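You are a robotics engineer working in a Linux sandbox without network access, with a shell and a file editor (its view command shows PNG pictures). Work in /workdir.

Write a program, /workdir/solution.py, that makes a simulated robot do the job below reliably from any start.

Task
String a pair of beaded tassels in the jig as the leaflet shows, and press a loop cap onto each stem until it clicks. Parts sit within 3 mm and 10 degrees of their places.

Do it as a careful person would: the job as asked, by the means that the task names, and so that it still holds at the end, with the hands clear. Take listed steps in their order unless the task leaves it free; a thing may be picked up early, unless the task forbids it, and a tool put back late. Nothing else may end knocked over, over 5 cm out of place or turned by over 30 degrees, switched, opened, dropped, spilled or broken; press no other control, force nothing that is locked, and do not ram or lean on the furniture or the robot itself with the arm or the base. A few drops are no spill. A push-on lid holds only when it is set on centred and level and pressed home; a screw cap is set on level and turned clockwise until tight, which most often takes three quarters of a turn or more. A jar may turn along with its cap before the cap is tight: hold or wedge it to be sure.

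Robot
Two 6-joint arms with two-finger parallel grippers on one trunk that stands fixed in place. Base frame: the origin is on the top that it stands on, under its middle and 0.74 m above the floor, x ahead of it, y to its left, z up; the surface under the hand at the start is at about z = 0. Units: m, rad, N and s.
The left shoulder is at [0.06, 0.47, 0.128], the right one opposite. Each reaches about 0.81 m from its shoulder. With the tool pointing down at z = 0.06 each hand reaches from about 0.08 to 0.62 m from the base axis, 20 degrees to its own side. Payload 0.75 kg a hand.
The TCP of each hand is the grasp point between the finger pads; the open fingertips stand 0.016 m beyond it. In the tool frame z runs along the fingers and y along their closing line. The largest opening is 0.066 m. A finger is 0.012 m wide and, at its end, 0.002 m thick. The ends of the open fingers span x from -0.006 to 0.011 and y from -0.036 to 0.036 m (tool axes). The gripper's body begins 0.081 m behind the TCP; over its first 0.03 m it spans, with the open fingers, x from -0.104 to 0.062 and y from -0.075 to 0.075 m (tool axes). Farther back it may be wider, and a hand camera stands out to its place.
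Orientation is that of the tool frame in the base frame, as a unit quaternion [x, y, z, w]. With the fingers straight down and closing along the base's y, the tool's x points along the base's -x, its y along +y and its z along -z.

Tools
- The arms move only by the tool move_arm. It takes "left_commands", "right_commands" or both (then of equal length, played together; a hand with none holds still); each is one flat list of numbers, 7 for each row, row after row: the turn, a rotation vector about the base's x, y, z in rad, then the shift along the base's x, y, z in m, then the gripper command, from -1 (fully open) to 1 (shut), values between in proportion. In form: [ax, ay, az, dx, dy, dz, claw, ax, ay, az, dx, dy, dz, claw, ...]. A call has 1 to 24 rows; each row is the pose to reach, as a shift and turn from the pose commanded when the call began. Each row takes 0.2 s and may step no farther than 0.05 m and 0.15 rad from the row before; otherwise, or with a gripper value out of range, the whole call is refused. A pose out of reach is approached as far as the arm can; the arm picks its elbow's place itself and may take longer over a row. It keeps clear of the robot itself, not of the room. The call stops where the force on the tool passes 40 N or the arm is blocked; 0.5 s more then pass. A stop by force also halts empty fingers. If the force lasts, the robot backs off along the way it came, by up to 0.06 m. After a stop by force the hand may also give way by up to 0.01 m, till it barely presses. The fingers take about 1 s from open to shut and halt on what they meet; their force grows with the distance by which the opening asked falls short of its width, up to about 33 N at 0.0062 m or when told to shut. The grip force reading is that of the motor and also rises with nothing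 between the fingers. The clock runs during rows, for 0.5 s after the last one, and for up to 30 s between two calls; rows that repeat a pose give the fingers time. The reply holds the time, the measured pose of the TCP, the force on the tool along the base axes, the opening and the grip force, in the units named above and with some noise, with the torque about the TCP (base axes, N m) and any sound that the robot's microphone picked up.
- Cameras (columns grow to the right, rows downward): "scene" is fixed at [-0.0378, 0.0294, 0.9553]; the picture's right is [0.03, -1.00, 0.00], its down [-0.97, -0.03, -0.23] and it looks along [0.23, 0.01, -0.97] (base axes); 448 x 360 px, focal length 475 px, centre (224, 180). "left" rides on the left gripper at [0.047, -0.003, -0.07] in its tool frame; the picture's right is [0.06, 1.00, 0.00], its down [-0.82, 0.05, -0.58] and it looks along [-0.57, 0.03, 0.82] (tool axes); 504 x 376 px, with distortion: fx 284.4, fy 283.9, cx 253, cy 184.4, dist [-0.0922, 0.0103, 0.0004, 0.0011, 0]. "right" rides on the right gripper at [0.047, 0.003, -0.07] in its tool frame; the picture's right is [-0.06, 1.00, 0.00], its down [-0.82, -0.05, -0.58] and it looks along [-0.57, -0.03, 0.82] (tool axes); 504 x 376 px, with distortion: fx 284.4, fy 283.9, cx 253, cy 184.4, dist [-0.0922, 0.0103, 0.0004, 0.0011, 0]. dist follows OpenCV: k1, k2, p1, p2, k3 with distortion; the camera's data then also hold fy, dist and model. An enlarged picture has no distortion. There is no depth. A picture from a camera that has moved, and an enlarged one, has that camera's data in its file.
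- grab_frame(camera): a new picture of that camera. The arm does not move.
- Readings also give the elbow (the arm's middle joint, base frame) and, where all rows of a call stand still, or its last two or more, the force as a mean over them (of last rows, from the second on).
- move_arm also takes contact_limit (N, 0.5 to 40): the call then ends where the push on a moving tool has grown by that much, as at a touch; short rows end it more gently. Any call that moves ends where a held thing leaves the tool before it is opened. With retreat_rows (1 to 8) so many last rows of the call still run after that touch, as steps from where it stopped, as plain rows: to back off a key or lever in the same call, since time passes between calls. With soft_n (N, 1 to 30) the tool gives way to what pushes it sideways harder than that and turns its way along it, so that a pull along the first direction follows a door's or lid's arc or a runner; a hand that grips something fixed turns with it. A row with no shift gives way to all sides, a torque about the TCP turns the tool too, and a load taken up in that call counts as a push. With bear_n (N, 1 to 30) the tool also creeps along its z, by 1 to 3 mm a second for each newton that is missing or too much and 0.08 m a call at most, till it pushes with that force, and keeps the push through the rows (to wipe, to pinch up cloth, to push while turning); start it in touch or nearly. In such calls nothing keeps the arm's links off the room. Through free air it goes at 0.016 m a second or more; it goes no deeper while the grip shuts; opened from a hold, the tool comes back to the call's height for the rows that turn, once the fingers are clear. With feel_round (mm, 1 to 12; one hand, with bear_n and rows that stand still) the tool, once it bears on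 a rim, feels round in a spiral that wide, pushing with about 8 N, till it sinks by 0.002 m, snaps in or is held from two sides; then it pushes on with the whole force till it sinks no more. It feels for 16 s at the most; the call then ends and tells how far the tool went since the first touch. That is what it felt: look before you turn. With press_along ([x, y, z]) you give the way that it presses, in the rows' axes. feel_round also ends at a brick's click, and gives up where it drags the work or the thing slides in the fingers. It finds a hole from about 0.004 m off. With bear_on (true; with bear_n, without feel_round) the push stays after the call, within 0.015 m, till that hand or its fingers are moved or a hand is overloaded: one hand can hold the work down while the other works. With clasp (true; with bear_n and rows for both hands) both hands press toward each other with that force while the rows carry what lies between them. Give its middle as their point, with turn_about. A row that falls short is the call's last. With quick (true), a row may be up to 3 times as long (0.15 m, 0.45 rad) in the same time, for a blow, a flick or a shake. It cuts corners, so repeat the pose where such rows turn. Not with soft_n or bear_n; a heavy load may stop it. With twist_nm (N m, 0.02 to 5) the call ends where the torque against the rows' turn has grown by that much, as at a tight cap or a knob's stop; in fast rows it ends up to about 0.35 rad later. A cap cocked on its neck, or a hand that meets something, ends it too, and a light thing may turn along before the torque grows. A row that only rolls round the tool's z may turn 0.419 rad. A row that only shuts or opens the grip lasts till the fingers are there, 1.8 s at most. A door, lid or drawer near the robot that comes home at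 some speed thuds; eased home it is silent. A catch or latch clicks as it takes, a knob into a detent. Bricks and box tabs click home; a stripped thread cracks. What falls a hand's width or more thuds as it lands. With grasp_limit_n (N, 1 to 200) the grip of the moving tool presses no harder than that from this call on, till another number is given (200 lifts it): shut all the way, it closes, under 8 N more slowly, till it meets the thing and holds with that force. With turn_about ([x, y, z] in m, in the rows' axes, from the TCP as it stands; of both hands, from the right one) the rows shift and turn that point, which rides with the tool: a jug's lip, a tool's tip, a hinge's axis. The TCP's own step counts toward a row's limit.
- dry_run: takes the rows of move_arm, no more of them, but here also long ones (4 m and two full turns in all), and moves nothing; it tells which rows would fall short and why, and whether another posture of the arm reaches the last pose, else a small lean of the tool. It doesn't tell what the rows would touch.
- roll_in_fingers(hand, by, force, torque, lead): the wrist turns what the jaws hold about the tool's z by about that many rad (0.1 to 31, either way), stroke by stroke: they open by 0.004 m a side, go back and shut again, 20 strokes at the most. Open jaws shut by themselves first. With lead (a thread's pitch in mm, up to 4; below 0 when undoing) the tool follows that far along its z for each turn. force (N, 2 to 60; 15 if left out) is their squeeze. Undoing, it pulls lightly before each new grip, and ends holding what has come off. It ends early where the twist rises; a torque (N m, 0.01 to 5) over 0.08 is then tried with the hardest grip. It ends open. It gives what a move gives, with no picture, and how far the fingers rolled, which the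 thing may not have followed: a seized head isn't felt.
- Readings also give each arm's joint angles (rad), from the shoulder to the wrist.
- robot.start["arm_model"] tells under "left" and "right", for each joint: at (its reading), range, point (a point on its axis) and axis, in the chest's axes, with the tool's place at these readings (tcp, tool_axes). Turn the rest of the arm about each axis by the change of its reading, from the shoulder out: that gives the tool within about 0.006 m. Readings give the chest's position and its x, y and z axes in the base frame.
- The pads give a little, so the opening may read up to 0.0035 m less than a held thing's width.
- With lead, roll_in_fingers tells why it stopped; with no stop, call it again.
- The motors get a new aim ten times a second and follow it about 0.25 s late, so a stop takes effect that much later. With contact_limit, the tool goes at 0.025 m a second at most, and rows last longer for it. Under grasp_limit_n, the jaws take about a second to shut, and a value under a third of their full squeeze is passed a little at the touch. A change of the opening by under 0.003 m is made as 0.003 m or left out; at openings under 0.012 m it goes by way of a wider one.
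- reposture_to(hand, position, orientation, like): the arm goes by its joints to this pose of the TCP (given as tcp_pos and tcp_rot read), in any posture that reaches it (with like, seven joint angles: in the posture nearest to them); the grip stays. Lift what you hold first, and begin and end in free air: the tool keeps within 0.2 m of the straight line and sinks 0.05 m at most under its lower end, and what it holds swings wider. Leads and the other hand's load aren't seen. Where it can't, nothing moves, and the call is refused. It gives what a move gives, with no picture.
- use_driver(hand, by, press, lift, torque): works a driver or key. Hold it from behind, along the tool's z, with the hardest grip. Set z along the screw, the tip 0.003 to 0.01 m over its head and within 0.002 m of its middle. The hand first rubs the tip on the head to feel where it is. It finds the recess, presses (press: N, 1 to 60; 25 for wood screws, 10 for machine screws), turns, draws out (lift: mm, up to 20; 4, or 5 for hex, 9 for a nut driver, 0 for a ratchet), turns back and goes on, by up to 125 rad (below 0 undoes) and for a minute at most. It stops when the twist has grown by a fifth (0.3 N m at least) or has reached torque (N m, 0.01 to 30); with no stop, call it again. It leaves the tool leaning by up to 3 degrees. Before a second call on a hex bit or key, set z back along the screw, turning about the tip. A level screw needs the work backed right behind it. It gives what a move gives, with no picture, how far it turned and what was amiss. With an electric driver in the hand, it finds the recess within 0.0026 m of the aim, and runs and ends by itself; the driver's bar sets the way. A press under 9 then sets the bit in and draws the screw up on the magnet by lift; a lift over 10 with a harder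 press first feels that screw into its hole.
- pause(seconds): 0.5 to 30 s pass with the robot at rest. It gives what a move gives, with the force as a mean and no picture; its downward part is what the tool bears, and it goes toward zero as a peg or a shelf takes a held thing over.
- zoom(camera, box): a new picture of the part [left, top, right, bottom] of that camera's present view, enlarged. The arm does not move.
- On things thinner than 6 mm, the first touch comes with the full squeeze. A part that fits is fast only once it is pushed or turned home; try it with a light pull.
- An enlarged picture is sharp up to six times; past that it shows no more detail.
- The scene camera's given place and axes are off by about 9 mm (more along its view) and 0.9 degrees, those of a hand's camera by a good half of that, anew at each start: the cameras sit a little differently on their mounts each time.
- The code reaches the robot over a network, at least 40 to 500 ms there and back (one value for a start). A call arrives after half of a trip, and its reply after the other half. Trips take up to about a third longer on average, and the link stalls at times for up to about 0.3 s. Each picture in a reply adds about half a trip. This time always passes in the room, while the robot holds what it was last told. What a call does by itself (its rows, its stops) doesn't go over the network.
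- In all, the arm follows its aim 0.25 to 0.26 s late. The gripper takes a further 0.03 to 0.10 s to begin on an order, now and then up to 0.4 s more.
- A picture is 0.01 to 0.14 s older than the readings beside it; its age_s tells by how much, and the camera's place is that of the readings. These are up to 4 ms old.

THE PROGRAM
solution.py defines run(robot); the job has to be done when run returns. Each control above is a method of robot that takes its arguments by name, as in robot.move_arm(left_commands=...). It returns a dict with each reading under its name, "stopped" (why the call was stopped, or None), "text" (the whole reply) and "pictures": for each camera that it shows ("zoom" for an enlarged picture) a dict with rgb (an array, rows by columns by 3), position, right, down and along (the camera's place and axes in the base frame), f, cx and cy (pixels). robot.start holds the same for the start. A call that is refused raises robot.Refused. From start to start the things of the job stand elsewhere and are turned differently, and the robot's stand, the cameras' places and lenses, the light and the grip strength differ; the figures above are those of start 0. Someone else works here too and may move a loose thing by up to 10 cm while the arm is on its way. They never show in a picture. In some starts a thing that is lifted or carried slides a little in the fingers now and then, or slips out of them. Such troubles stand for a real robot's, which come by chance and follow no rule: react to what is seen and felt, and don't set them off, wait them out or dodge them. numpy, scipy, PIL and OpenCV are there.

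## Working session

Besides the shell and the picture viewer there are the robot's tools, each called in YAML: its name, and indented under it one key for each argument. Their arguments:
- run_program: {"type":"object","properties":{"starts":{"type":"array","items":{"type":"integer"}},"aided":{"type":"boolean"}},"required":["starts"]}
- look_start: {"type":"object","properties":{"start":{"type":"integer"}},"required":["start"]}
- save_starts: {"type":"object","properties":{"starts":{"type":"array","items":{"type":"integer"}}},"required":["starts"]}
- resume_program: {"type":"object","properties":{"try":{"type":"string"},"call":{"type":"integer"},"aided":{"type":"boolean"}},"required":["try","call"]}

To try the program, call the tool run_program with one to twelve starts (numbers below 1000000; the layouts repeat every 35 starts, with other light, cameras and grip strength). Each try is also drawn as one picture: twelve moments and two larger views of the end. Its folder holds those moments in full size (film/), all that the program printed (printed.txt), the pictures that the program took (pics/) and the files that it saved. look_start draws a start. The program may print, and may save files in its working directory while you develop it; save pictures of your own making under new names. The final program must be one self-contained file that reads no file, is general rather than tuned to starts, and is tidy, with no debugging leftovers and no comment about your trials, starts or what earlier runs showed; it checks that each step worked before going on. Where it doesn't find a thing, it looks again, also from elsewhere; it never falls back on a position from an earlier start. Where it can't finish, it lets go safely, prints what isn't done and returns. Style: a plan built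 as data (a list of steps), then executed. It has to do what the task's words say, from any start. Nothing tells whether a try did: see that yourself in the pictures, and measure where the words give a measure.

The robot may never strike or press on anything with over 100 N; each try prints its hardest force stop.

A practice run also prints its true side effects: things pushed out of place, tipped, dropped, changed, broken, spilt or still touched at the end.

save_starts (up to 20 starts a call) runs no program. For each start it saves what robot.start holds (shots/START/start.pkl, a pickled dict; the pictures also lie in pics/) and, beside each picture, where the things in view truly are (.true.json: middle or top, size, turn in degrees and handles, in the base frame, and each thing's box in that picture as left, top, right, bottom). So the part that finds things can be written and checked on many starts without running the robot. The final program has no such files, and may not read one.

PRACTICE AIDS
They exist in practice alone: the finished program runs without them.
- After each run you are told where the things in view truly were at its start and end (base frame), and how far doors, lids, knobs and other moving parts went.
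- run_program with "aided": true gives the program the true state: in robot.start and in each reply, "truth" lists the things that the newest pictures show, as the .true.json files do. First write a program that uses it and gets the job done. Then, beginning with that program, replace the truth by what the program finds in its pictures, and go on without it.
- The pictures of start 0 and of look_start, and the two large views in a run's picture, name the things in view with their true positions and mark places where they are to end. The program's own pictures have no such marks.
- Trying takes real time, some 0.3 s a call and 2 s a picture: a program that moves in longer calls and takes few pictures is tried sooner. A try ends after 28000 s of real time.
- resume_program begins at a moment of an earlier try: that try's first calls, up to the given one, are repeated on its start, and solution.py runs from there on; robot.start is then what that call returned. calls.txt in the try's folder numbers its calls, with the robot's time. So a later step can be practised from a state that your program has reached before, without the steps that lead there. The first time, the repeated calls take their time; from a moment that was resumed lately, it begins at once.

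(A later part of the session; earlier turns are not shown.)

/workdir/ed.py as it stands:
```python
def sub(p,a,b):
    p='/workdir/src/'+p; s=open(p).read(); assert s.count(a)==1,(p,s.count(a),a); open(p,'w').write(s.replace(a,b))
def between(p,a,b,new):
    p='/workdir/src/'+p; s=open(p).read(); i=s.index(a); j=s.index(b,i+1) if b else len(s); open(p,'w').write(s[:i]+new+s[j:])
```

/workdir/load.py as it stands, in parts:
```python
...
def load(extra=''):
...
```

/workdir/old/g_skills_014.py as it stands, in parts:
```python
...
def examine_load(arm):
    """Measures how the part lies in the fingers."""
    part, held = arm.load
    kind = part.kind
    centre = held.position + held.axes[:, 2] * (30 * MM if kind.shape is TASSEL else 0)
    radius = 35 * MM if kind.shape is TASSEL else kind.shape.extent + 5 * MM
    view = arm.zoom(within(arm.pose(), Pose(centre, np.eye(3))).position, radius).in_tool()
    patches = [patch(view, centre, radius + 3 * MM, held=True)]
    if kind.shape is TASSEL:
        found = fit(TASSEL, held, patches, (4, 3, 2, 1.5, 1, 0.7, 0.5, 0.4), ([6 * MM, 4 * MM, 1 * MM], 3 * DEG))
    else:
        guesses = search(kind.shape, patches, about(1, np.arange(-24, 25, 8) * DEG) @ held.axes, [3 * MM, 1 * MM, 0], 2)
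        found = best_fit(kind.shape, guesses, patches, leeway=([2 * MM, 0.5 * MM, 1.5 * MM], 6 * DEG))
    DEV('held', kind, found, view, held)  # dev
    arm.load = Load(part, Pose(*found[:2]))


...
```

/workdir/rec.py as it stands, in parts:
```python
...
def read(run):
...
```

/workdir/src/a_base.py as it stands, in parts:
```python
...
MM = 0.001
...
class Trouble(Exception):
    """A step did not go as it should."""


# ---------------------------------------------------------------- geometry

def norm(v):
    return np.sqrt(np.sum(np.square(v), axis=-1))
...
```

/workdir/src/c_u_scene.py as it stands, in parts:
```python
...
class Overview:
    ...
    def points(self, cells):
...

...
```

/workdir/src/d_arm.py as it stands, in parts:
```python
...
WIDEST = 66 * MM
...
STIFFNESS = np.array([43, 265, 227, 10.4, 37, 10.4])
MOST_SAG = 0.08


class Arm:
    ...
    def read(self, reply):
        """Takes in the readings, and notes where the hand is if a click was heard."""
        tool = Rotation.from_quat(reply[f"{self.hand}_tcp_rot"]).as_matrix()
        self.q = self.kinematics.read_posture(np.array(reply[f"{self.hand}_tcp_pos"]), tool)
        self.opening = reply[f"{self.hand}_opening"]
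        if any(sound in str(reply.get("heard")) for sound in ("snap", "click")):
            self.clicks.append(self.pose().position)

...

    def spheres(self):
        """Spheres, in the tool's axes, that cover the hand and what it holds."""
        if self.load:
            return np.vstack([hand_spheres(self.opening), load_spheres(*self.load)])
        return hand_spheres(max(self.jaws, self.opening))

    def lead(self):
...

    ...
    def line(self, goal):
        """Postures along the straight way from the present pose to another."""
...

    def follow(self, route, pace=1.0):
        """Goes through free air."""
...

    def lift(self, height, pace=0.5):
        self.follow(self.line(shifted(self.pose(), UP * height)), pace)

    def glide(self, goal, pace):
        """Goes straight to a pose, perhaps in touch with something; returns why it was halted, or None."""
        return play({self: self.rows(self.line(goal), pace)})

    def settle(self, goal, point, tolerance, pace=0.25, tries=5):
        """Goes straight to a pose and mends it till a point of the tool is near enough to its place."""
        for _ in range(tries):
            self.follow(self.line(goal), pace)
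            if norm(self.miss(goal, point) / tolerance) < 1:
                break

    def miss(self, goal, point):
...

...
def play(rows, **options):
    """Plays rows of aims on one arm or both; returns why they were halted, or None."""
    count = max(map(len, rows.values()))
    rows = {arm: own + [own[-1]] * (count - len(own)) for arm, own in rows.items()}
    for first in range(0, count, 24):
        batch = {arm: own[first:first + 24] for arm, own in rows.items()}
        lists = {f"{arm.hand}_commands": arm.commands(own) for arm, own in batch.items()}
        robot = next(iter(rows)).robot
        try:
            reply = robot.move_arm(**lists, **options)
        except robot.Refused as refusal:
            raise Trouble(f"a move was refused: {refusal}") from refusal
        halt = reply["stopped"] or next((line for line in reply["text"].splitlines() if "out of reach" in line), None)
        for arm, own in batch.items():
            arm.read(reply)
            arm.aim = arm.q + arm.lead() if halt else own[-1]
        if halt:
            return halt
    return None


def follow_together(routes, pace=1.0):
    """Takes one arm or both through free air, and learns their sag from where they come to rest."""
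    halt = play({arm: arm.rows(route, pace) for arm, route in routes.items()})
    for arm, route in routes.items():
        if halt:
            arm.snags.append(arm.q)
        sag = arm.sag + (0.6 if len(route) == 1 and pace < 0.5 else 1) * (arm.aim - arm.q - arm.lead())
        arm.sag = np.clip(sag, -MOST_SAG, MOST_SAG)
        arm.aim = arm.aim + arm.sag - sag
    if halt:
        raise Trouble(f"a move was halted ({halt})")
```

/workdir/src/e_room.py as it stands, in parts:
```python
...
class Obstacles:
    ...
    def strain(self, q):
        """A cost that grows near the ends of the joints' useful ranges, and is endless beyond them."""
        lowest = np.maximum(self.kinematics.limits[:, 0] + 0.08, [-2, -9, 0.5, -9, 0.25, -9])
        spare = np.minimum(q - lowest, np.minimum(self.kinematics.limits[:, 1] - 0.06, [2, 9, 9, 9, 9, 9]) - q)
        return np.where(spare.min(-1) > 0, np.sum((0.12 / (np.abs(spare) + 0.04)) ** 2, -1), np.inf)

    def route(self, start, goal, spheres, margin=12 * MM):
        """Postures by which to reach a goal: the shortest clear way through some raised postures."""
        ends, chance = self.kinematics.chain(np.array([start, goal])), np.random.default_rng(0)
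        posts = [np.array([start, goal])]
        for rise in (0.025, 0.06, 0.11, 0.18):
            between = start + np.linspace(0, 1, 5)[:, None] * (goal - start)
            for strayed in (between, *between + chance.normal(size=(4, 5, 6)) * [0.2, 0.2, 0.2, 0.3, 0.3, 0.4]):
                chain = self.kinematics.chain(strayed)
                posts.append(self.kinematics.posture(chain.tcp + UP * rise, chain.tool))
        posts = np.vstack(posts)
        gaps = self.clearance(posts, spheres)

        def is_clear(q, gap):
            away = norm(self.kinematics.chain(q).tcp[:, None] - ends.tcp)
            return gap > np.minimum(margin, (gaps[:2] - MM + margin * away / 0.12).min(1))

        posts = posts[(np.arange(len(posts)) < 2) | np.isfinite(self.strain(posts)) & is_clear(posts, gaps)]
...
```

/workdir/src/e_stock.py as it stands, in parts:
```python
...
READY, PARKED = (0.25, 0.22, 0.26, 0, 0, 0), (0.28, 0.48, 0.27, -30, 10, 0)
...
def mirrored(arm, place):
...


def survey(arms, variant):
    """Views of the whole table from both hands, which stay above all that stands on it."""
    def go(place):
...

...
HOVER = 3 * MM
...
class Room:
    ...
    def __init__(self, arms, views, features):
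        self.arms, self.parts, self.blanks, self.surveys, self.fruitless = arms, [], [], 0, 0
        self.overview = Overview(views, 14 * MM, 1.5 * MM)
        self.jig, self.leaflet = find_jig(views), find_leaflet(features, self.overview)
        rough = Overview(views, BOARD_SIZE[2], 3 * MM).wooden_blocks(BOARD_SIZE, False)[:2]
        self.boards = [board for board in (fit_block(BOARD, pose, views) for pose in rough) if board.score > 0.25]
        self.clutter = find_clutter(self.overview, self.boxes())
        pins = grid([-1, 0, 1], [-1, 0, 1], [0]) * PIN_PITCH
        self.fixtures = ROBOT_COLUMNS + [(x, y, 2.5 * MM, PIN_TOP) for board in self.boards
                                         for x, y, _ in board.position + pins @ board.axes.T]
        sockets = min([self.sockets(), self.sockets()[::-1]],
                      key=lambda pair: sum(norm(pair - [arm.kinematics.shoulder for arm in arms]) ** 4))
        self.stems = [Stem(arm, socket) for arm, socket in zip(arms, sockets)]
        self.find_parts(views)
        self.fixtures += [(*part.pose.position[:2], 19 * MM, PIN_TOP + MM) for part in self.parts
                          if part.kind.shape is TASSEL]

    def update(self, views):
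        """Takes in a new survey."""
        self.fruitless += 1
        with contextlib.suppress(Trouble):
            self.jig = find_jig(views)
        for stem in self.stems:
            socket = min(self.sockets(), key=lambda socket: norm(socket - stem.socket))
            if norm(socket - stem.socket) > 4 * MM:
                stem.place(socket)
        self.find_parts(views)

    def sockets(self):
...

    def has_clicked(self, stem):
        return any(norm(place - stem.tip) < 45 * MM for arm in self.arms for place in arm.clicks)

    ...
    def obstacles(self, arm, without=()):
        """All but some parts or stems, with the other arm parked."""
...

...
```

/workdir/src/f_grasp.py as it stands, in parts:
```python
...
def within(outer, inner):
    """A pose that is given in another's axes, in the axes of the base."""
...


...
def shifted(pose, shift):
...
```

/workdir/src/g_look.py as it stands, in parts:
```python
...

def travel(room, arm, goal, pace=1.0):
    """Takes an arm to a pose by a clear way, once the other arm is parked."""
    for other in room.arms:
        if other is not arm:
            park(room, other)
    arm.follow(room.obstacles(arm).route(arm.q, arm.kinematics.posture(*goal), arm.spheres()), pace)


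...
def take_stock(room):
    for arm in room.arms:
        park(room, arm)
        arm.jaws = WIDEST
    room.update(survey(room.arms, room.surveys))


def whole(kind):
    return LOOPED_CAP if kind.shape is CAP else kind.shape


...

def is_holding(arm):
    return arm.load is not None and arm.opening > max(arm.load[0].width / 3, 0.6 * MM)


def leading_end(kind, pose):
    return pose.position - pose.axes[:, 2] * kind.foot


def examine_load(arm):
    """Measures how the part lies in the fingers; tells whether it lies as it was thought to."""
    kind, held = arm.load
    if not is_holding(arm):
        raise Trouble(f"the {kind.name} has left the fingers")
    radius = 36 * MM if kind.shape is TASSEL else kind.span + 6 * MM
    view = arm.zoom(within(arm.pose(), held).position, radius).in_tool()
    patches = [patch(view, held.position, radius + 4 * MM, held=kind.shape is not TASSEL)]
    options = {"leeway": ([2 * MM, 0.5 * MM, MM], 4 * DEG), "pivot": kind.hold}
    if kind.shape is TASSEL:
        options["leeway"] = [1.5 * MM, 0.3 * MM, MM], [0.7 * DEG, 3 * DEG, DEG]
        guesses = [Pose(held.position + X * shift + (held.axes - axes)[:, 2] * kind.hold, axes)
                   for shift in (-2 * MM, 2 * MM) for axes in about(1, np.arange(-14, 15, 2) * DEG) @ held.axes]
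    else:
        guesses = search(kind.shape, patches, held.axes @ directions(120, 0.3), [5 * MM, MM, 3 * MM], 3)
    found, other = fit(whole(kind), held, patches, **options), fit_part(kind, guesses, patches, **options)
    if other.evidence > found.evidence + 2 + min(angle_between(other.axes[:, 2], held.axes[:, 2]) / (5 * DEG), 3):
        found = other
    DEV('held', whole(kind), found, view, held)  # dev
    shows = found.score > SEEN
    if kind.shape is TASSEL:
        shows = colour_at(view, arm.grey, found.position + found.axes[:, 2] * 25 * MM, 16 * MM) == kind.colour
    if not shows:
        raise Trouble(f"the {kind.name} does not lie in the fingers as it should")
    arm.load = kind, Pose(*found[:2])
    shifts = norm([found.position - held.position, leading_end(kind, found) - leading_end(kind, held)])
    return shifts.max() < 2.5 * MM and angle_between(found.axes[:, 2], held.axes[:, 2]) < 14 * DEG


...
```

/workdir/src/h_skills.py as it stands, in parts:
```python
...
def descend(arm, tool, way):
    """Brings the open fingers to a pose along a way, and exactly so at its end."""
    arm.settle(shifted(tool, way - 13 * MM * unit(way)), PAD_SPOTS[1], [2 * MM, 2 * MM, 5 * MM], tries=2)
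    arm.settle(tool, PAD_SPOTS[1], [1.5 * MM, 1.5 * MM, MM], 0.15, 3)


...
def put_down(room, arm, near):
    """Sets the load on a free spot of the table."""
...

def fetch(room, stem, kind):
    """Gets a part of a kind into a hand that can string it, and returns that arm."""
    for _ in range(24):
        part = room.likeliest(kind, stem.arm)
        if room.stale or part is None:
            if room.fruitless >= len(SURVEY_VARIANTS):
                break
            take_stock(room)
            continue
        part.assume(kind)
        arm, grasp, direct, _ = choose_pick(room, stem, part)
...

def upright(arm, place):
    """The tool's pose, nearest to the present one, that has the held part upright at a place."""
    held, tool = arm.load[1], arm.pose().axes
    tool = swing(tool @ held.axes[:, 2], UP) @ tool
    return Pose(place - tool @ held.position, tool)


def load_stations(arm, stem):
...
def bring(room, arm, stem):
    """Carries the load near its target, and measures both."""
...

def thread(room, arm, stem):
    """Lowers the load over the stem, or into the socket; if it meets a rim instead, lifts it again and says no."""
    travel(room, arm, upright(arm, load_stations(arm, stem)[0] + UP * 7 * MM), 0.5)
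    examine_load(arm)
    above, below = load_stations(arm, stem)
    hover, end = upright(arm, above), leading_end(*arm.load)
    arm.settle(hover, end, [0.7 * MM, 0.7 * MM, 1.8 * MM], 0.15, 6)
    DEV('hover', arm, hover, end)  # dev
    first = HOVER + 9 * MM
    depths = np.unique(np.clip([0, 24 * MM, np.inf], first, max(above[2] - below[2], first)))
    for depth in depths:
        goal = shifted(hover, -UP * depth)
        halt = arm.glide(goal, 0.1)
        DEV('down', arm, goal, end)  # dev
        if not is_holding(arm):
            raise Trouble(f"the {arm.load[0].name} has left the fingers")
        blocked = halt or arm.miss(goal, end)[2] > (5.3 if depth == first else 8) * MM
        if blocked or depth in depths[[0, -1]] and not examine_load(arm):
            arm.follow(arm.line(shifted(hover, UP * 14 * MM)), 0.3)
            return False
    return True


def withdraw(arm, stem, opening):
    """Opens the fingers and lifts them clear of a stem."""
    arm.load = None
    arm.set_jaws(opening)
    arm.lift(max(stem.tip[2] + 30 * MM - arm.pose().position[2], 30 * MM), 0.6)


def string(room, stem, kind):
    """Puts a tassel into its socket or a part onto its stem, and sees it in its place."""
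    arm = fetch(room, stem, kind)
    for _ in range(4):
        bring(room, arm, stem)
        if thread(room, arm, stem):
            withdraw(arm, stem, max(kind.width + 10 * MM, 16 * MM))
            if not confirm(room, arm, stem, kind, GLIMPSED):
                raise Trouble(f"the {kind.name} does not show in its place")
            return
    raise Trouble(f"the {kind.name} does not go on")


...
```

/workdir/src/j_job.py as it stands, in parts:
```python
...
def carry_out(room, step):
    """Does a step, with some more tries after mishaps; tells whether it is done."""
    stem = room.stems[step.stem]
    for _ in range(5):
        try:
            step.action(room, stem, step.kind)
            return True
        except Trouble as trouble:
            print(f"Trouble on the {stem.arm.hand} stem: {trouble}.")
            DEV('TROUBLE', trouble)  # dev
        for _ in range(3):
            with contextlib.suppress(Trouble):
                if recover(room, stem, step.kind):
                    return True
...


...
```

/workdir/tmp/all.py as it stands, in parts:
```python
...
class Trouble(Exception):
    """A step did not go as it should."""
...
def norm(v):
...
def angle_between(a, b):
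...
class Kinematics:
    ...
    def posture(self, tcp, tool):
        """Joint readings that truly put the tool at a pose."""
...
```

```bash
cd /workdir && cp -r src old/src_021 && cat > tmp/e.py <<'EOF'
from ed import *
sub('d_arm.py','MOST_SAG = 0.08\n','# An upward force on the hand, in N, that friction alone does not explain.\nTOUCH = 8\n')
sub('d_arm.py','''        self.opening = reply[f"{self.hand}_opening"]
''','''        self.opening, self.support = reply[f"{self.hand}_opening"], reply[f"{self.hand}_contact_force"][2]
''')
sub('d_arm.py','''    def lift(self, height, pace=0.5):
        self.follow(self.line(shifted(self.pose(), UP * height)), pace)
''','''    def lift(self, height, pace=0.5):
        """Goes straight up, as far as the arm can."""
        with contextlib.suppress(Trouble):
            self.follow(self.line(shifted(self.pose(), UP * height)), pace)
''')
sub('d_arm.py','''            if norm(self.miss(goal, point) / tolerance) < 1:
''','''            if norm(self.miss(goal, point) / tolerance) < 1 or self.support > 1.5 * TOUCH:
''')
sub('d_arm.py','arm.aim = arm.q + arm.lead() if halt else own[-1]','arm.aim = arm.q if halt else own[-1]')
between('d_arm.py','''        if halt:
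            arm.snags.append(arm.q)''','''    if halt:
        raise Trouble(f"a move was halted''','''        if halt:
            arm.snags.append(arm.q)
        else:
            arm.sag = arm.sag + (0.6 if len(route) == 1 and pace < 0.5 else 1) * (arm.aim - arm.q - arm.lead())
''')
sub('e_room.py','[-2, -9, 0.5, -9, 0.25, -9]','[-2, -9, 0.62, -9, 0.25, -9]')
sub('e_room.py','''        for rise in (0.025, 0.06, 0.11, 0.18):
            between = start + np.linspace(0, 1, 5)[:, None] * (goal - start)
            for strayed in (between, *between + chance.normal(size=(4, 5, 6)) * [0.2, 0.2, 0.2, 0.3, 0.3, 0.4]):
''','''        between = start + np.linspace(0, 1, 5)[:, None] * (goal - start)
        for rise, stray in ((0.01, 0.03), (0.025, 0.08), (0.04, 0.2), (0.07, 0.2), (0.11, 0.2), (0.18, 0.2)):
            for strayed in (between, *between + stray * chance.normal(size=(4, 5, 6)) * [1, 1, 1, 1.5, 1.5, 2]):
''')
# sockets as a pair
sub('e_stock.py','''        for stem in self.stems:
            socket = min(self.sockets(), key=lambda socket: norm(socket - stem.socket))
            if norm''','''        for stem, socket in zip(self.stems, self.sockets_near([stem.socket for stem in self.stems])):
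            if norm''')
sub('e_stock.py','''        sockets = min([self.sockets(), self.sockets()[::-1]],
                      key=lambda pair: sum(norm(pair - [arm.kinematics.shoulder for arm in arms]) ** 4))
''','''        sockets = self.sockets_near([arm.kinematics.shoulder for arm in arms])
''')
sub('e_stock.py','''    def has_clicked(self, stem):''','''    def sockets_near(self, points):
        """The sockets in the order that brings them nearest to two points."""
        return min([self.sockets(), self.sockets()[::-1]], key=lambda pair: sum(norm(pair - points) ** 4))

    def has_clicked(self, stem):''')
# travel tries again round a snag
between('g_look.py','def travel(','def whole(','''def go(room, arm, goal, pace=1.0):
    """Takes an arm to a pose by a clear way; after a halt, by another."""
    def attempt():
        arm.follow(room.obstacles(arm).route(arm.q, arm.kinematics.posture(*goal), arm.spheres()), pace)

    try:
        attempt()
    except Trouble:
        attempt()


def is_parked(arm):
    return norm(arm.pose().position - mirrored(arm, PARKED).position) < 0.04


def park(room, arm):
    if not is_parked(arm):
        go(room, arm, mirrored(arm, PARKED))


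def travel(room, arm, goal, pace=1.0):
    """Takes an arm to a pose, once the other arm is out of the way."""
    for other in room.arms:
        if other is not arm:
            park(room, other)
    go(room, arm, goal, pace)


def take_stock(room):
    for arm in room.arms:
        park(room, arm)
        arm.jaws = WIDEST
    room.update(survey(room.arms, room.surveys))


''')
sub('g_look.py','''    """Measures how the part lies in the fingers; tells whether it lies as it was thought to."""''','''    """Measures how the part lies in the fingers."""''')
sub('g_look.py','''    shifts = norm([found.position - held.position, leading_end(kind, found) - leading_end(kind, held)])
    return shifts.max() < 2.5 * MM and angle_between(found.axes[:, 2], held.axes[:, 2]) < 14 * DEG
''','')
sub('h_skills.py','''    arm.settle(tool, PAD_SPOTS[1], [1.5 * MM, 1.5 * MM, MM], 0.15, 3)
''','''    sag = arm.sag
    arm.settle(tool, PAD_SPOTS[1], [1.5 * MM, 1.5 * MM, MM], 0.15, 3)
    if arm.support > TOUCH:
        arm.sag = sag
        arm.lift(MM, 0.15)
''')
sub('h_skills.py','''def fetch(room, stem, kind):
    """Gets a part of a kind into a hand that can string it, and returns that arm."""
''','''def empty_hands(room):
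    for arm in room.arms:
        if is_holding(arm):
            put_down(room, arm, arm.pose().position)
        arm.load = None


def fetch(room, stem, kind):
    """Gets a part of a kind into a hand that can string it, and returns that arm."""
    empty_hands(room)
''')
between('h_skills.py','def thread(','def withdraw(','''def is_astray(arm, place, lag):
    """Tells whether the load is seen tilted, or its leading end beside or above the place where it should be."""
    examine_load(arm)
    kind, pose = arm.load[0], within(arm.pose(), arm.load[1])
    off = leading_end(kind, pose) - place
    aside = norm(off[:2]) > (6 if kind.shape is TASSEL else 4) * MM
    return aside or off[2] > lag or angle_between(pose.axes[:, 2], UP) > 14 * DEG


def thread(room, arm, stem, nudge):
    """Lowers the load over the stem, or into the socket; if it meets a rim instead, lifts it again and says no."""
    travel(room, arm, upright(arm, load_stations(arm, stem)[0] + UP * 7 * MM), 0.5)
    examine_load(arm)
    above, below = load_stations(arm, stem)
    hover, end = upright(arm, above + arm.pose().axes @ nudge * [1, 1, 0]), leading_end(*arm.load)
    arm.settle(hover, end, [0.7 * MM, 0.7 * MM, 1.8 * MM], 0.15, 6)
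    DEV('hover', arm, hover, end)  # dev
    first = HOVER + 9 * MM
    depths = np.unique(np.clip([0, 24 * MM, np.inf], first, max(above[2] - below[2], first)))
    for depth in depths:
        goal, lag = shifted(hover, -UP * depth), (5.3 if depth == first else 8) * MM
        halt = arm.glide(goal, 0.1)
        DEV('down', arm, goal, end)  # dev
        if not is_holding(arm):
            raise Trouble(f"the {arm.load[0].name} has left the fingers")
        blocked = halt or arm.miss(goal, end)[2] > lag
        if blocked or depth in depths[[0, -1]] and is_astray(arm, goal.position + goal.axes @ end, lag):
            arm.follow(arm.line(shifted(hover, UP * 14 * MM)), 0.3)
            return False
    return True


''')
sub('h_skills.py','''    for _ in range(4):
        bring(room, arm, stem)
        if thread(room, arm, stem):''','''    for nudge in NUDGES:
        bring(room, arm, stem)
        if thread(room, arm, stem, nudge):''')
sub('h_skills.py','''def upright(arm, place):''','''# How far each try at threading aims aside, in the tool's axes.
NUDGES = np.array([0 * X, 0 * X, -X, X, -Y, Y]) * 0.8 * MM


def upright(arm, place):''')
sub('j_job.py','for _ in range(5):','for _ in range(7):')
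sub('j_job.py','''    for arm in room.arms:
        with contextlib.suppress(Trouble):
            park(room, arm)
''','''    with contextlib.suppress(Trouble):
        empty_hands(room)
    for arm in room.arms:
        with contextlib.suppress(Trouble):
            park(room, arm)
''')
EOF
PYTHONPATH=. python3 tmp/e.py && python3 -c "
from load import load
load()" && cat t_err.py | head -30; cat t_plan.py | head -40
```

```text
from t_rod import *
np.set_printoptions(precision=1,suppress=True)
rows=[]
for d in sorted(sum((glob.glob(f'runs/{a}*') for a in sys.argv[1:]),[])):
    V=views(d); step=-1; L=open(d+'/dev.txt').read().splitlines()
    for i,l in enumerate(L):
        m=re.search(r'\] STEP (\d+)',l)
        if m: step=int(m[1])
        m=re.search(r'crossing \[(.*?)\]',l)
        if m: tip=np.array(m[1].split(),float)
        if '] hover' in l and 'held' in L[i-1] and step>=2 and 'down' in L[i+1]:
            n=int(re.search(r'#(\d+)',L[i-1])[1]); _,tag,nm,f,v,g,T,_=V[n]
            tcp,tool=v.kinematics.chain(v.q)[:2]; mine=(tcp+tool@f[0])*1e3
            C=np.array([t['centre'] for t in T])*1e3
            k=[j for j in range(len(T)) if C[j,2]>180 and norm((C[j]-mine)[:2])<12]
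            st=[j for j in range(len(T)) if C[j,2]<170 and norm((C[j]-tip)[:2])<9 and 'jig' not in T[j]['name']]
            if not k or not st: continue
            e=(C[k[0]]-mine)[:2]-(C[st].mean(0)-tip)[:2]
            miss=np.array(re.search(r'miss \[(.*?)\]',L[i+1])[1].split(),float); hm=np.array(re.search(r'miss \[(.*?)\]',l)[1].split(),float)
            sh=v.kinematics.shoulder; r=unit((mine/1e3-sh)[:2]); t=np.array([-r[1],r[0]])
            rows.append((d[9:],step,nm,miss[2]>5.3,e@r,e@t,tip[2]-178,mine[2]-C[k[0],2],v.q[2],hm[:2]@r,hm[:2]@t,miss[:2]@r,miss[:2]@t,e@tool[:2,0],e@tool[:2,1]))
A=np.array([r[3:] for r in rows],float); ok=A[:,0]==0
print(len(A),'fail',(~ok).sum()); print('mean ok',A[ok].mean(0),'\nsd ok',A[ok].std(0))
for r in rows:
    if r[3] or np.hypot(r[4],r[5])>1.8: print(*r[:4],np.array(r[4:]))
print('elbow',np.histogram(A[:,5],[0,.6,.7,.8,.9,1,1.2,1.5,3])[0],np.histogram(A[~ok,5],[0,.6,.7,.8,.9,1,1.2,1.5,3])[0])
print('       radial tang tipz myz-truez  ex ey')
for key in (2,0):
    for k in sorted({r[key] for r in rows}):
        B=np.array([r[3:] for r in rows if r[key]==k],float); print(k.ljust(13),len(B),int(B[:,0].sum()),B[:,[1,2,3,4,10,11]].mean(0),B[:,[1,2,3,4,10,11]].std(0))
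from sv import *
from tab import L
import time,collections,sys
NM={'pink tassel':'tassel','brass bell cap':'bell cap','pink silk ball':'silk ball','blue silk ball':'spare bead','stone spacer':'stone spacer','green drum bead':'drum bead','red drum bead':'spare bead','pearl bead':'pearl','brass loop cap':'loop cap'}
class O:
    def at(s,im,p): return np.ones(p.shape[:-1])
class Col:
    def __init__(s,c): s.c=c
    def columns(s): return s.c
def fake(i,rng):
    st=pickle.load(open(f'shots/{i}/start.pkl','rb')); R=Room.__new__(Room); R.overview=O(); R.clutter=None
    class A: pass
    R.arms=[]
    for h in HANDS: a=A(); a.kinematics=Kinematics(st,h); a.side=1 if h=='left' else -1; R.arms.append(a)
    j=[t for t in L[i] if 'jig' in t['name']][0]; R.jig=Pose(np.array(j['centre'][:2]+[.04]),about(2,j['yaw']*DEG))
    R.parts=[]; R.boards=[]
    for t in L[i]:
        if t['name'] not in NM: continue
        k=KINDS[NM[t['name']]]; ax=about(2,rng.uniform(0,6.3))@about(1,t['tilt']*DEG); p=np.array(t['centre'])
        if k.name=='tassel':
            p[2]=.008; R.boards.append(Pose(p+[-.056,-.056*np.sign(p[1]),0],np.eye(3)))
        if k.name=='loop cap': p=p-ax[:,2]*.005
        if t['tilt']==90 or abs(t['tilt']-90)<10:
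            for _ in range(1): pass
        R.parts.append(Part(k,Pose(p,ax)))
    # leaning parts lean away from the nearest board
    for p in R.parts:
        tl=np.arccos(p.pose.axes[2,2])
        if 10*DEG<min(tl,np.pi-tl)<60*DEG and R.boards:
            b=min(R.boards,key=lambda b:norm(b.position-p.pose.position)); d=(p.pose.position-b.position)[:2]; k=np.argmax(abs(d)); az=np.arctan2(*(np.eye(2)[k]*np.sign(d[k]))[::-1])
            p.pose=Pose(p.pose.position,about(2,az+(np.pi if tl>1.57 else 0))@about(1,tl))
    lx=max(.41,R.jig.position[0]+.11); ax=about(1,30*DEG)@about(2,np.pi)
    R.boxes=[solid(R.jig,JIG_SIZE),Box(np.array([lx,0,0])+ax@(LEAFLET_SIZE*[-.5,0,.5]),ax,LEAFLET_SIZE/2)]+[solid(b,BOARD_SIZE) for b in R.boards]
    pins=grid([-1,0,1],[-1,0,1],[0])*PIN_PITCH
    R.fixtures=ROBOT_COLUMNS+[(x,y,2.5*MM,PIN_TOP) for b in R.boards for x,y,_ in b.position+pins]
    R.stems=[]
    return R
if __name__=='__main__':
  rng=np.random.default_rng(int(sys.argv[1])); n=0; bad=collections.Counter(); t0=time.time(); C=collections.defaultdict(list)
  for i in range(35):
```

```bash
cd /workdir && cat > tmp/stops.py <<'EOF'
import rec,glob,collections,re,sys
C=collections.Counter(); H=collections.Counter()
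for d in sorted(sum((glob.glob(f'runs/{a}*') for a in sys.argv[1:]),[])):
    try: L=rec.read(d)
    except Exception: continue
    for n,k,r in L:
        if r.get('stopped'): C[re.sub(r'[\d.]+','N',r['stopped'])[:150]]+=1
        if r.get('refused'): C['REF '+r['refused'][:100]]+=1
        if r.get('heard'): H[str(r['heard'])[:100]]+=1
for k,v in C.most_common(): print(v,k)
print(H)
EOF
PYTHONPATH=.:$PYTHONPATH python3 tmp/stops.py 01 02; grep -il "slip\|slid" runs/0[12]*/*.txt | head; ls runs/021_start6 | grep -v jpg | head -40
```

```text
21 stopped in row N (left hand): the force on the tool passed its limit at N N (the readings are from after the stop); the commanded pose is now the meas
18 stopped in row N (right hand): the force on the tool passed its limit at N N (the readings are from after the stop); the commanded pose is now the mea
2 REF row 1 steps farther than a row can; nothing moved
Counter({'snap': 26, 'thud': 1})
calls.txt
dev.txt
film
film.png
log.pkl
pics
printed.txt
solution.py
state0.pkl
state1.pkl
state10.pkl
state11.pkl
state12.pkl
state13.pkl
state14.pkl
state15.pkl
state16.pkl
state17.pkl
state2.pkl
state3.pkl
state4.pkl
state5.pkl
state6.pkl
state7.pkl
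state8.pkl
state9.pkl
views.pkl
```

```bash
cd /workdir && cat > tmp/e.py <<'EOF'
from ed import *
sub('a_base.py','''    """A step did not go as it should."""
''','''    """A step did not go as it should."""


class Halt(Trouble):
    """A move through free air did not get to its end."""
''')
sub('d_arm.py','''        with contextlib.suppress(Trouble):
            self.follow(self.line(shifted''','''        with contextlib.suppress(Halt):
            self.follow(self.line(shifted''')
sub('d_arm.py','''    def spheres(self):''','''    def is_holding(self):
        return self.load is not None and self.opening > max(self.load[0].width / 3, 0.6 * MM)

    def check_load(self):
        if self.load and not self.is_holding():
            raise Trouble(f"the {self.load[0].name} has left the fingers")

    def spheres(self):''')
sub('d_arm.py','''    for arm, route in routes.items():
        if halt:''','''    for arm, route in routes.items():
        arm.check_load()
        if halt:''')
sub('d_arm.py','raise Trouble(f"a move was halted','raise Halt(f"a move was halted')
sub('g_look.py','''    except Trouble:
        attempt()''','''    except Halt:
        attempt()''')
between('g_look.py','def is_holding(','def leading_end(','')
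sub('g_look.py','''    kind, held = arm.load
    if not is_holding(arm):
        raise Trouble(f"the {kind.name} has left the fingers")
''','''    kind, held = arm.load
''')
sub('h_skills.py','''        if not is_holding(arm):
            raise Trouble(f"the {arm.load[0].name} has left the fingers")
''','''        arm.check_load()
''')
sub('h_skills.py','if is_holding(arm):','if arm.is_holding():')
sub('j_job.py','if is_holding(arm):','if arm.is_holding():')
EOF
PYTHONPATH=. python3 tmp/e.py && grep -n "is_holding" src/*.py; python3 -c "
from load import load
load()"; sh mk.sh full; cat solution.py
```

```text
src/d_arm.py:38:    def is_holding(self):
src/d_arm.py:42:        if self.load and not self.is_holding():
src/h_skills.py:80:        if arm.is_holding():
src/j_job.py:40:        if arm.is_holding():
import sys; sys.path.insert(0,'/workdir'); sys.dont_write_bytecode=True
import rec, full
def run(robot): full.main(rec.Rec(robot))
```

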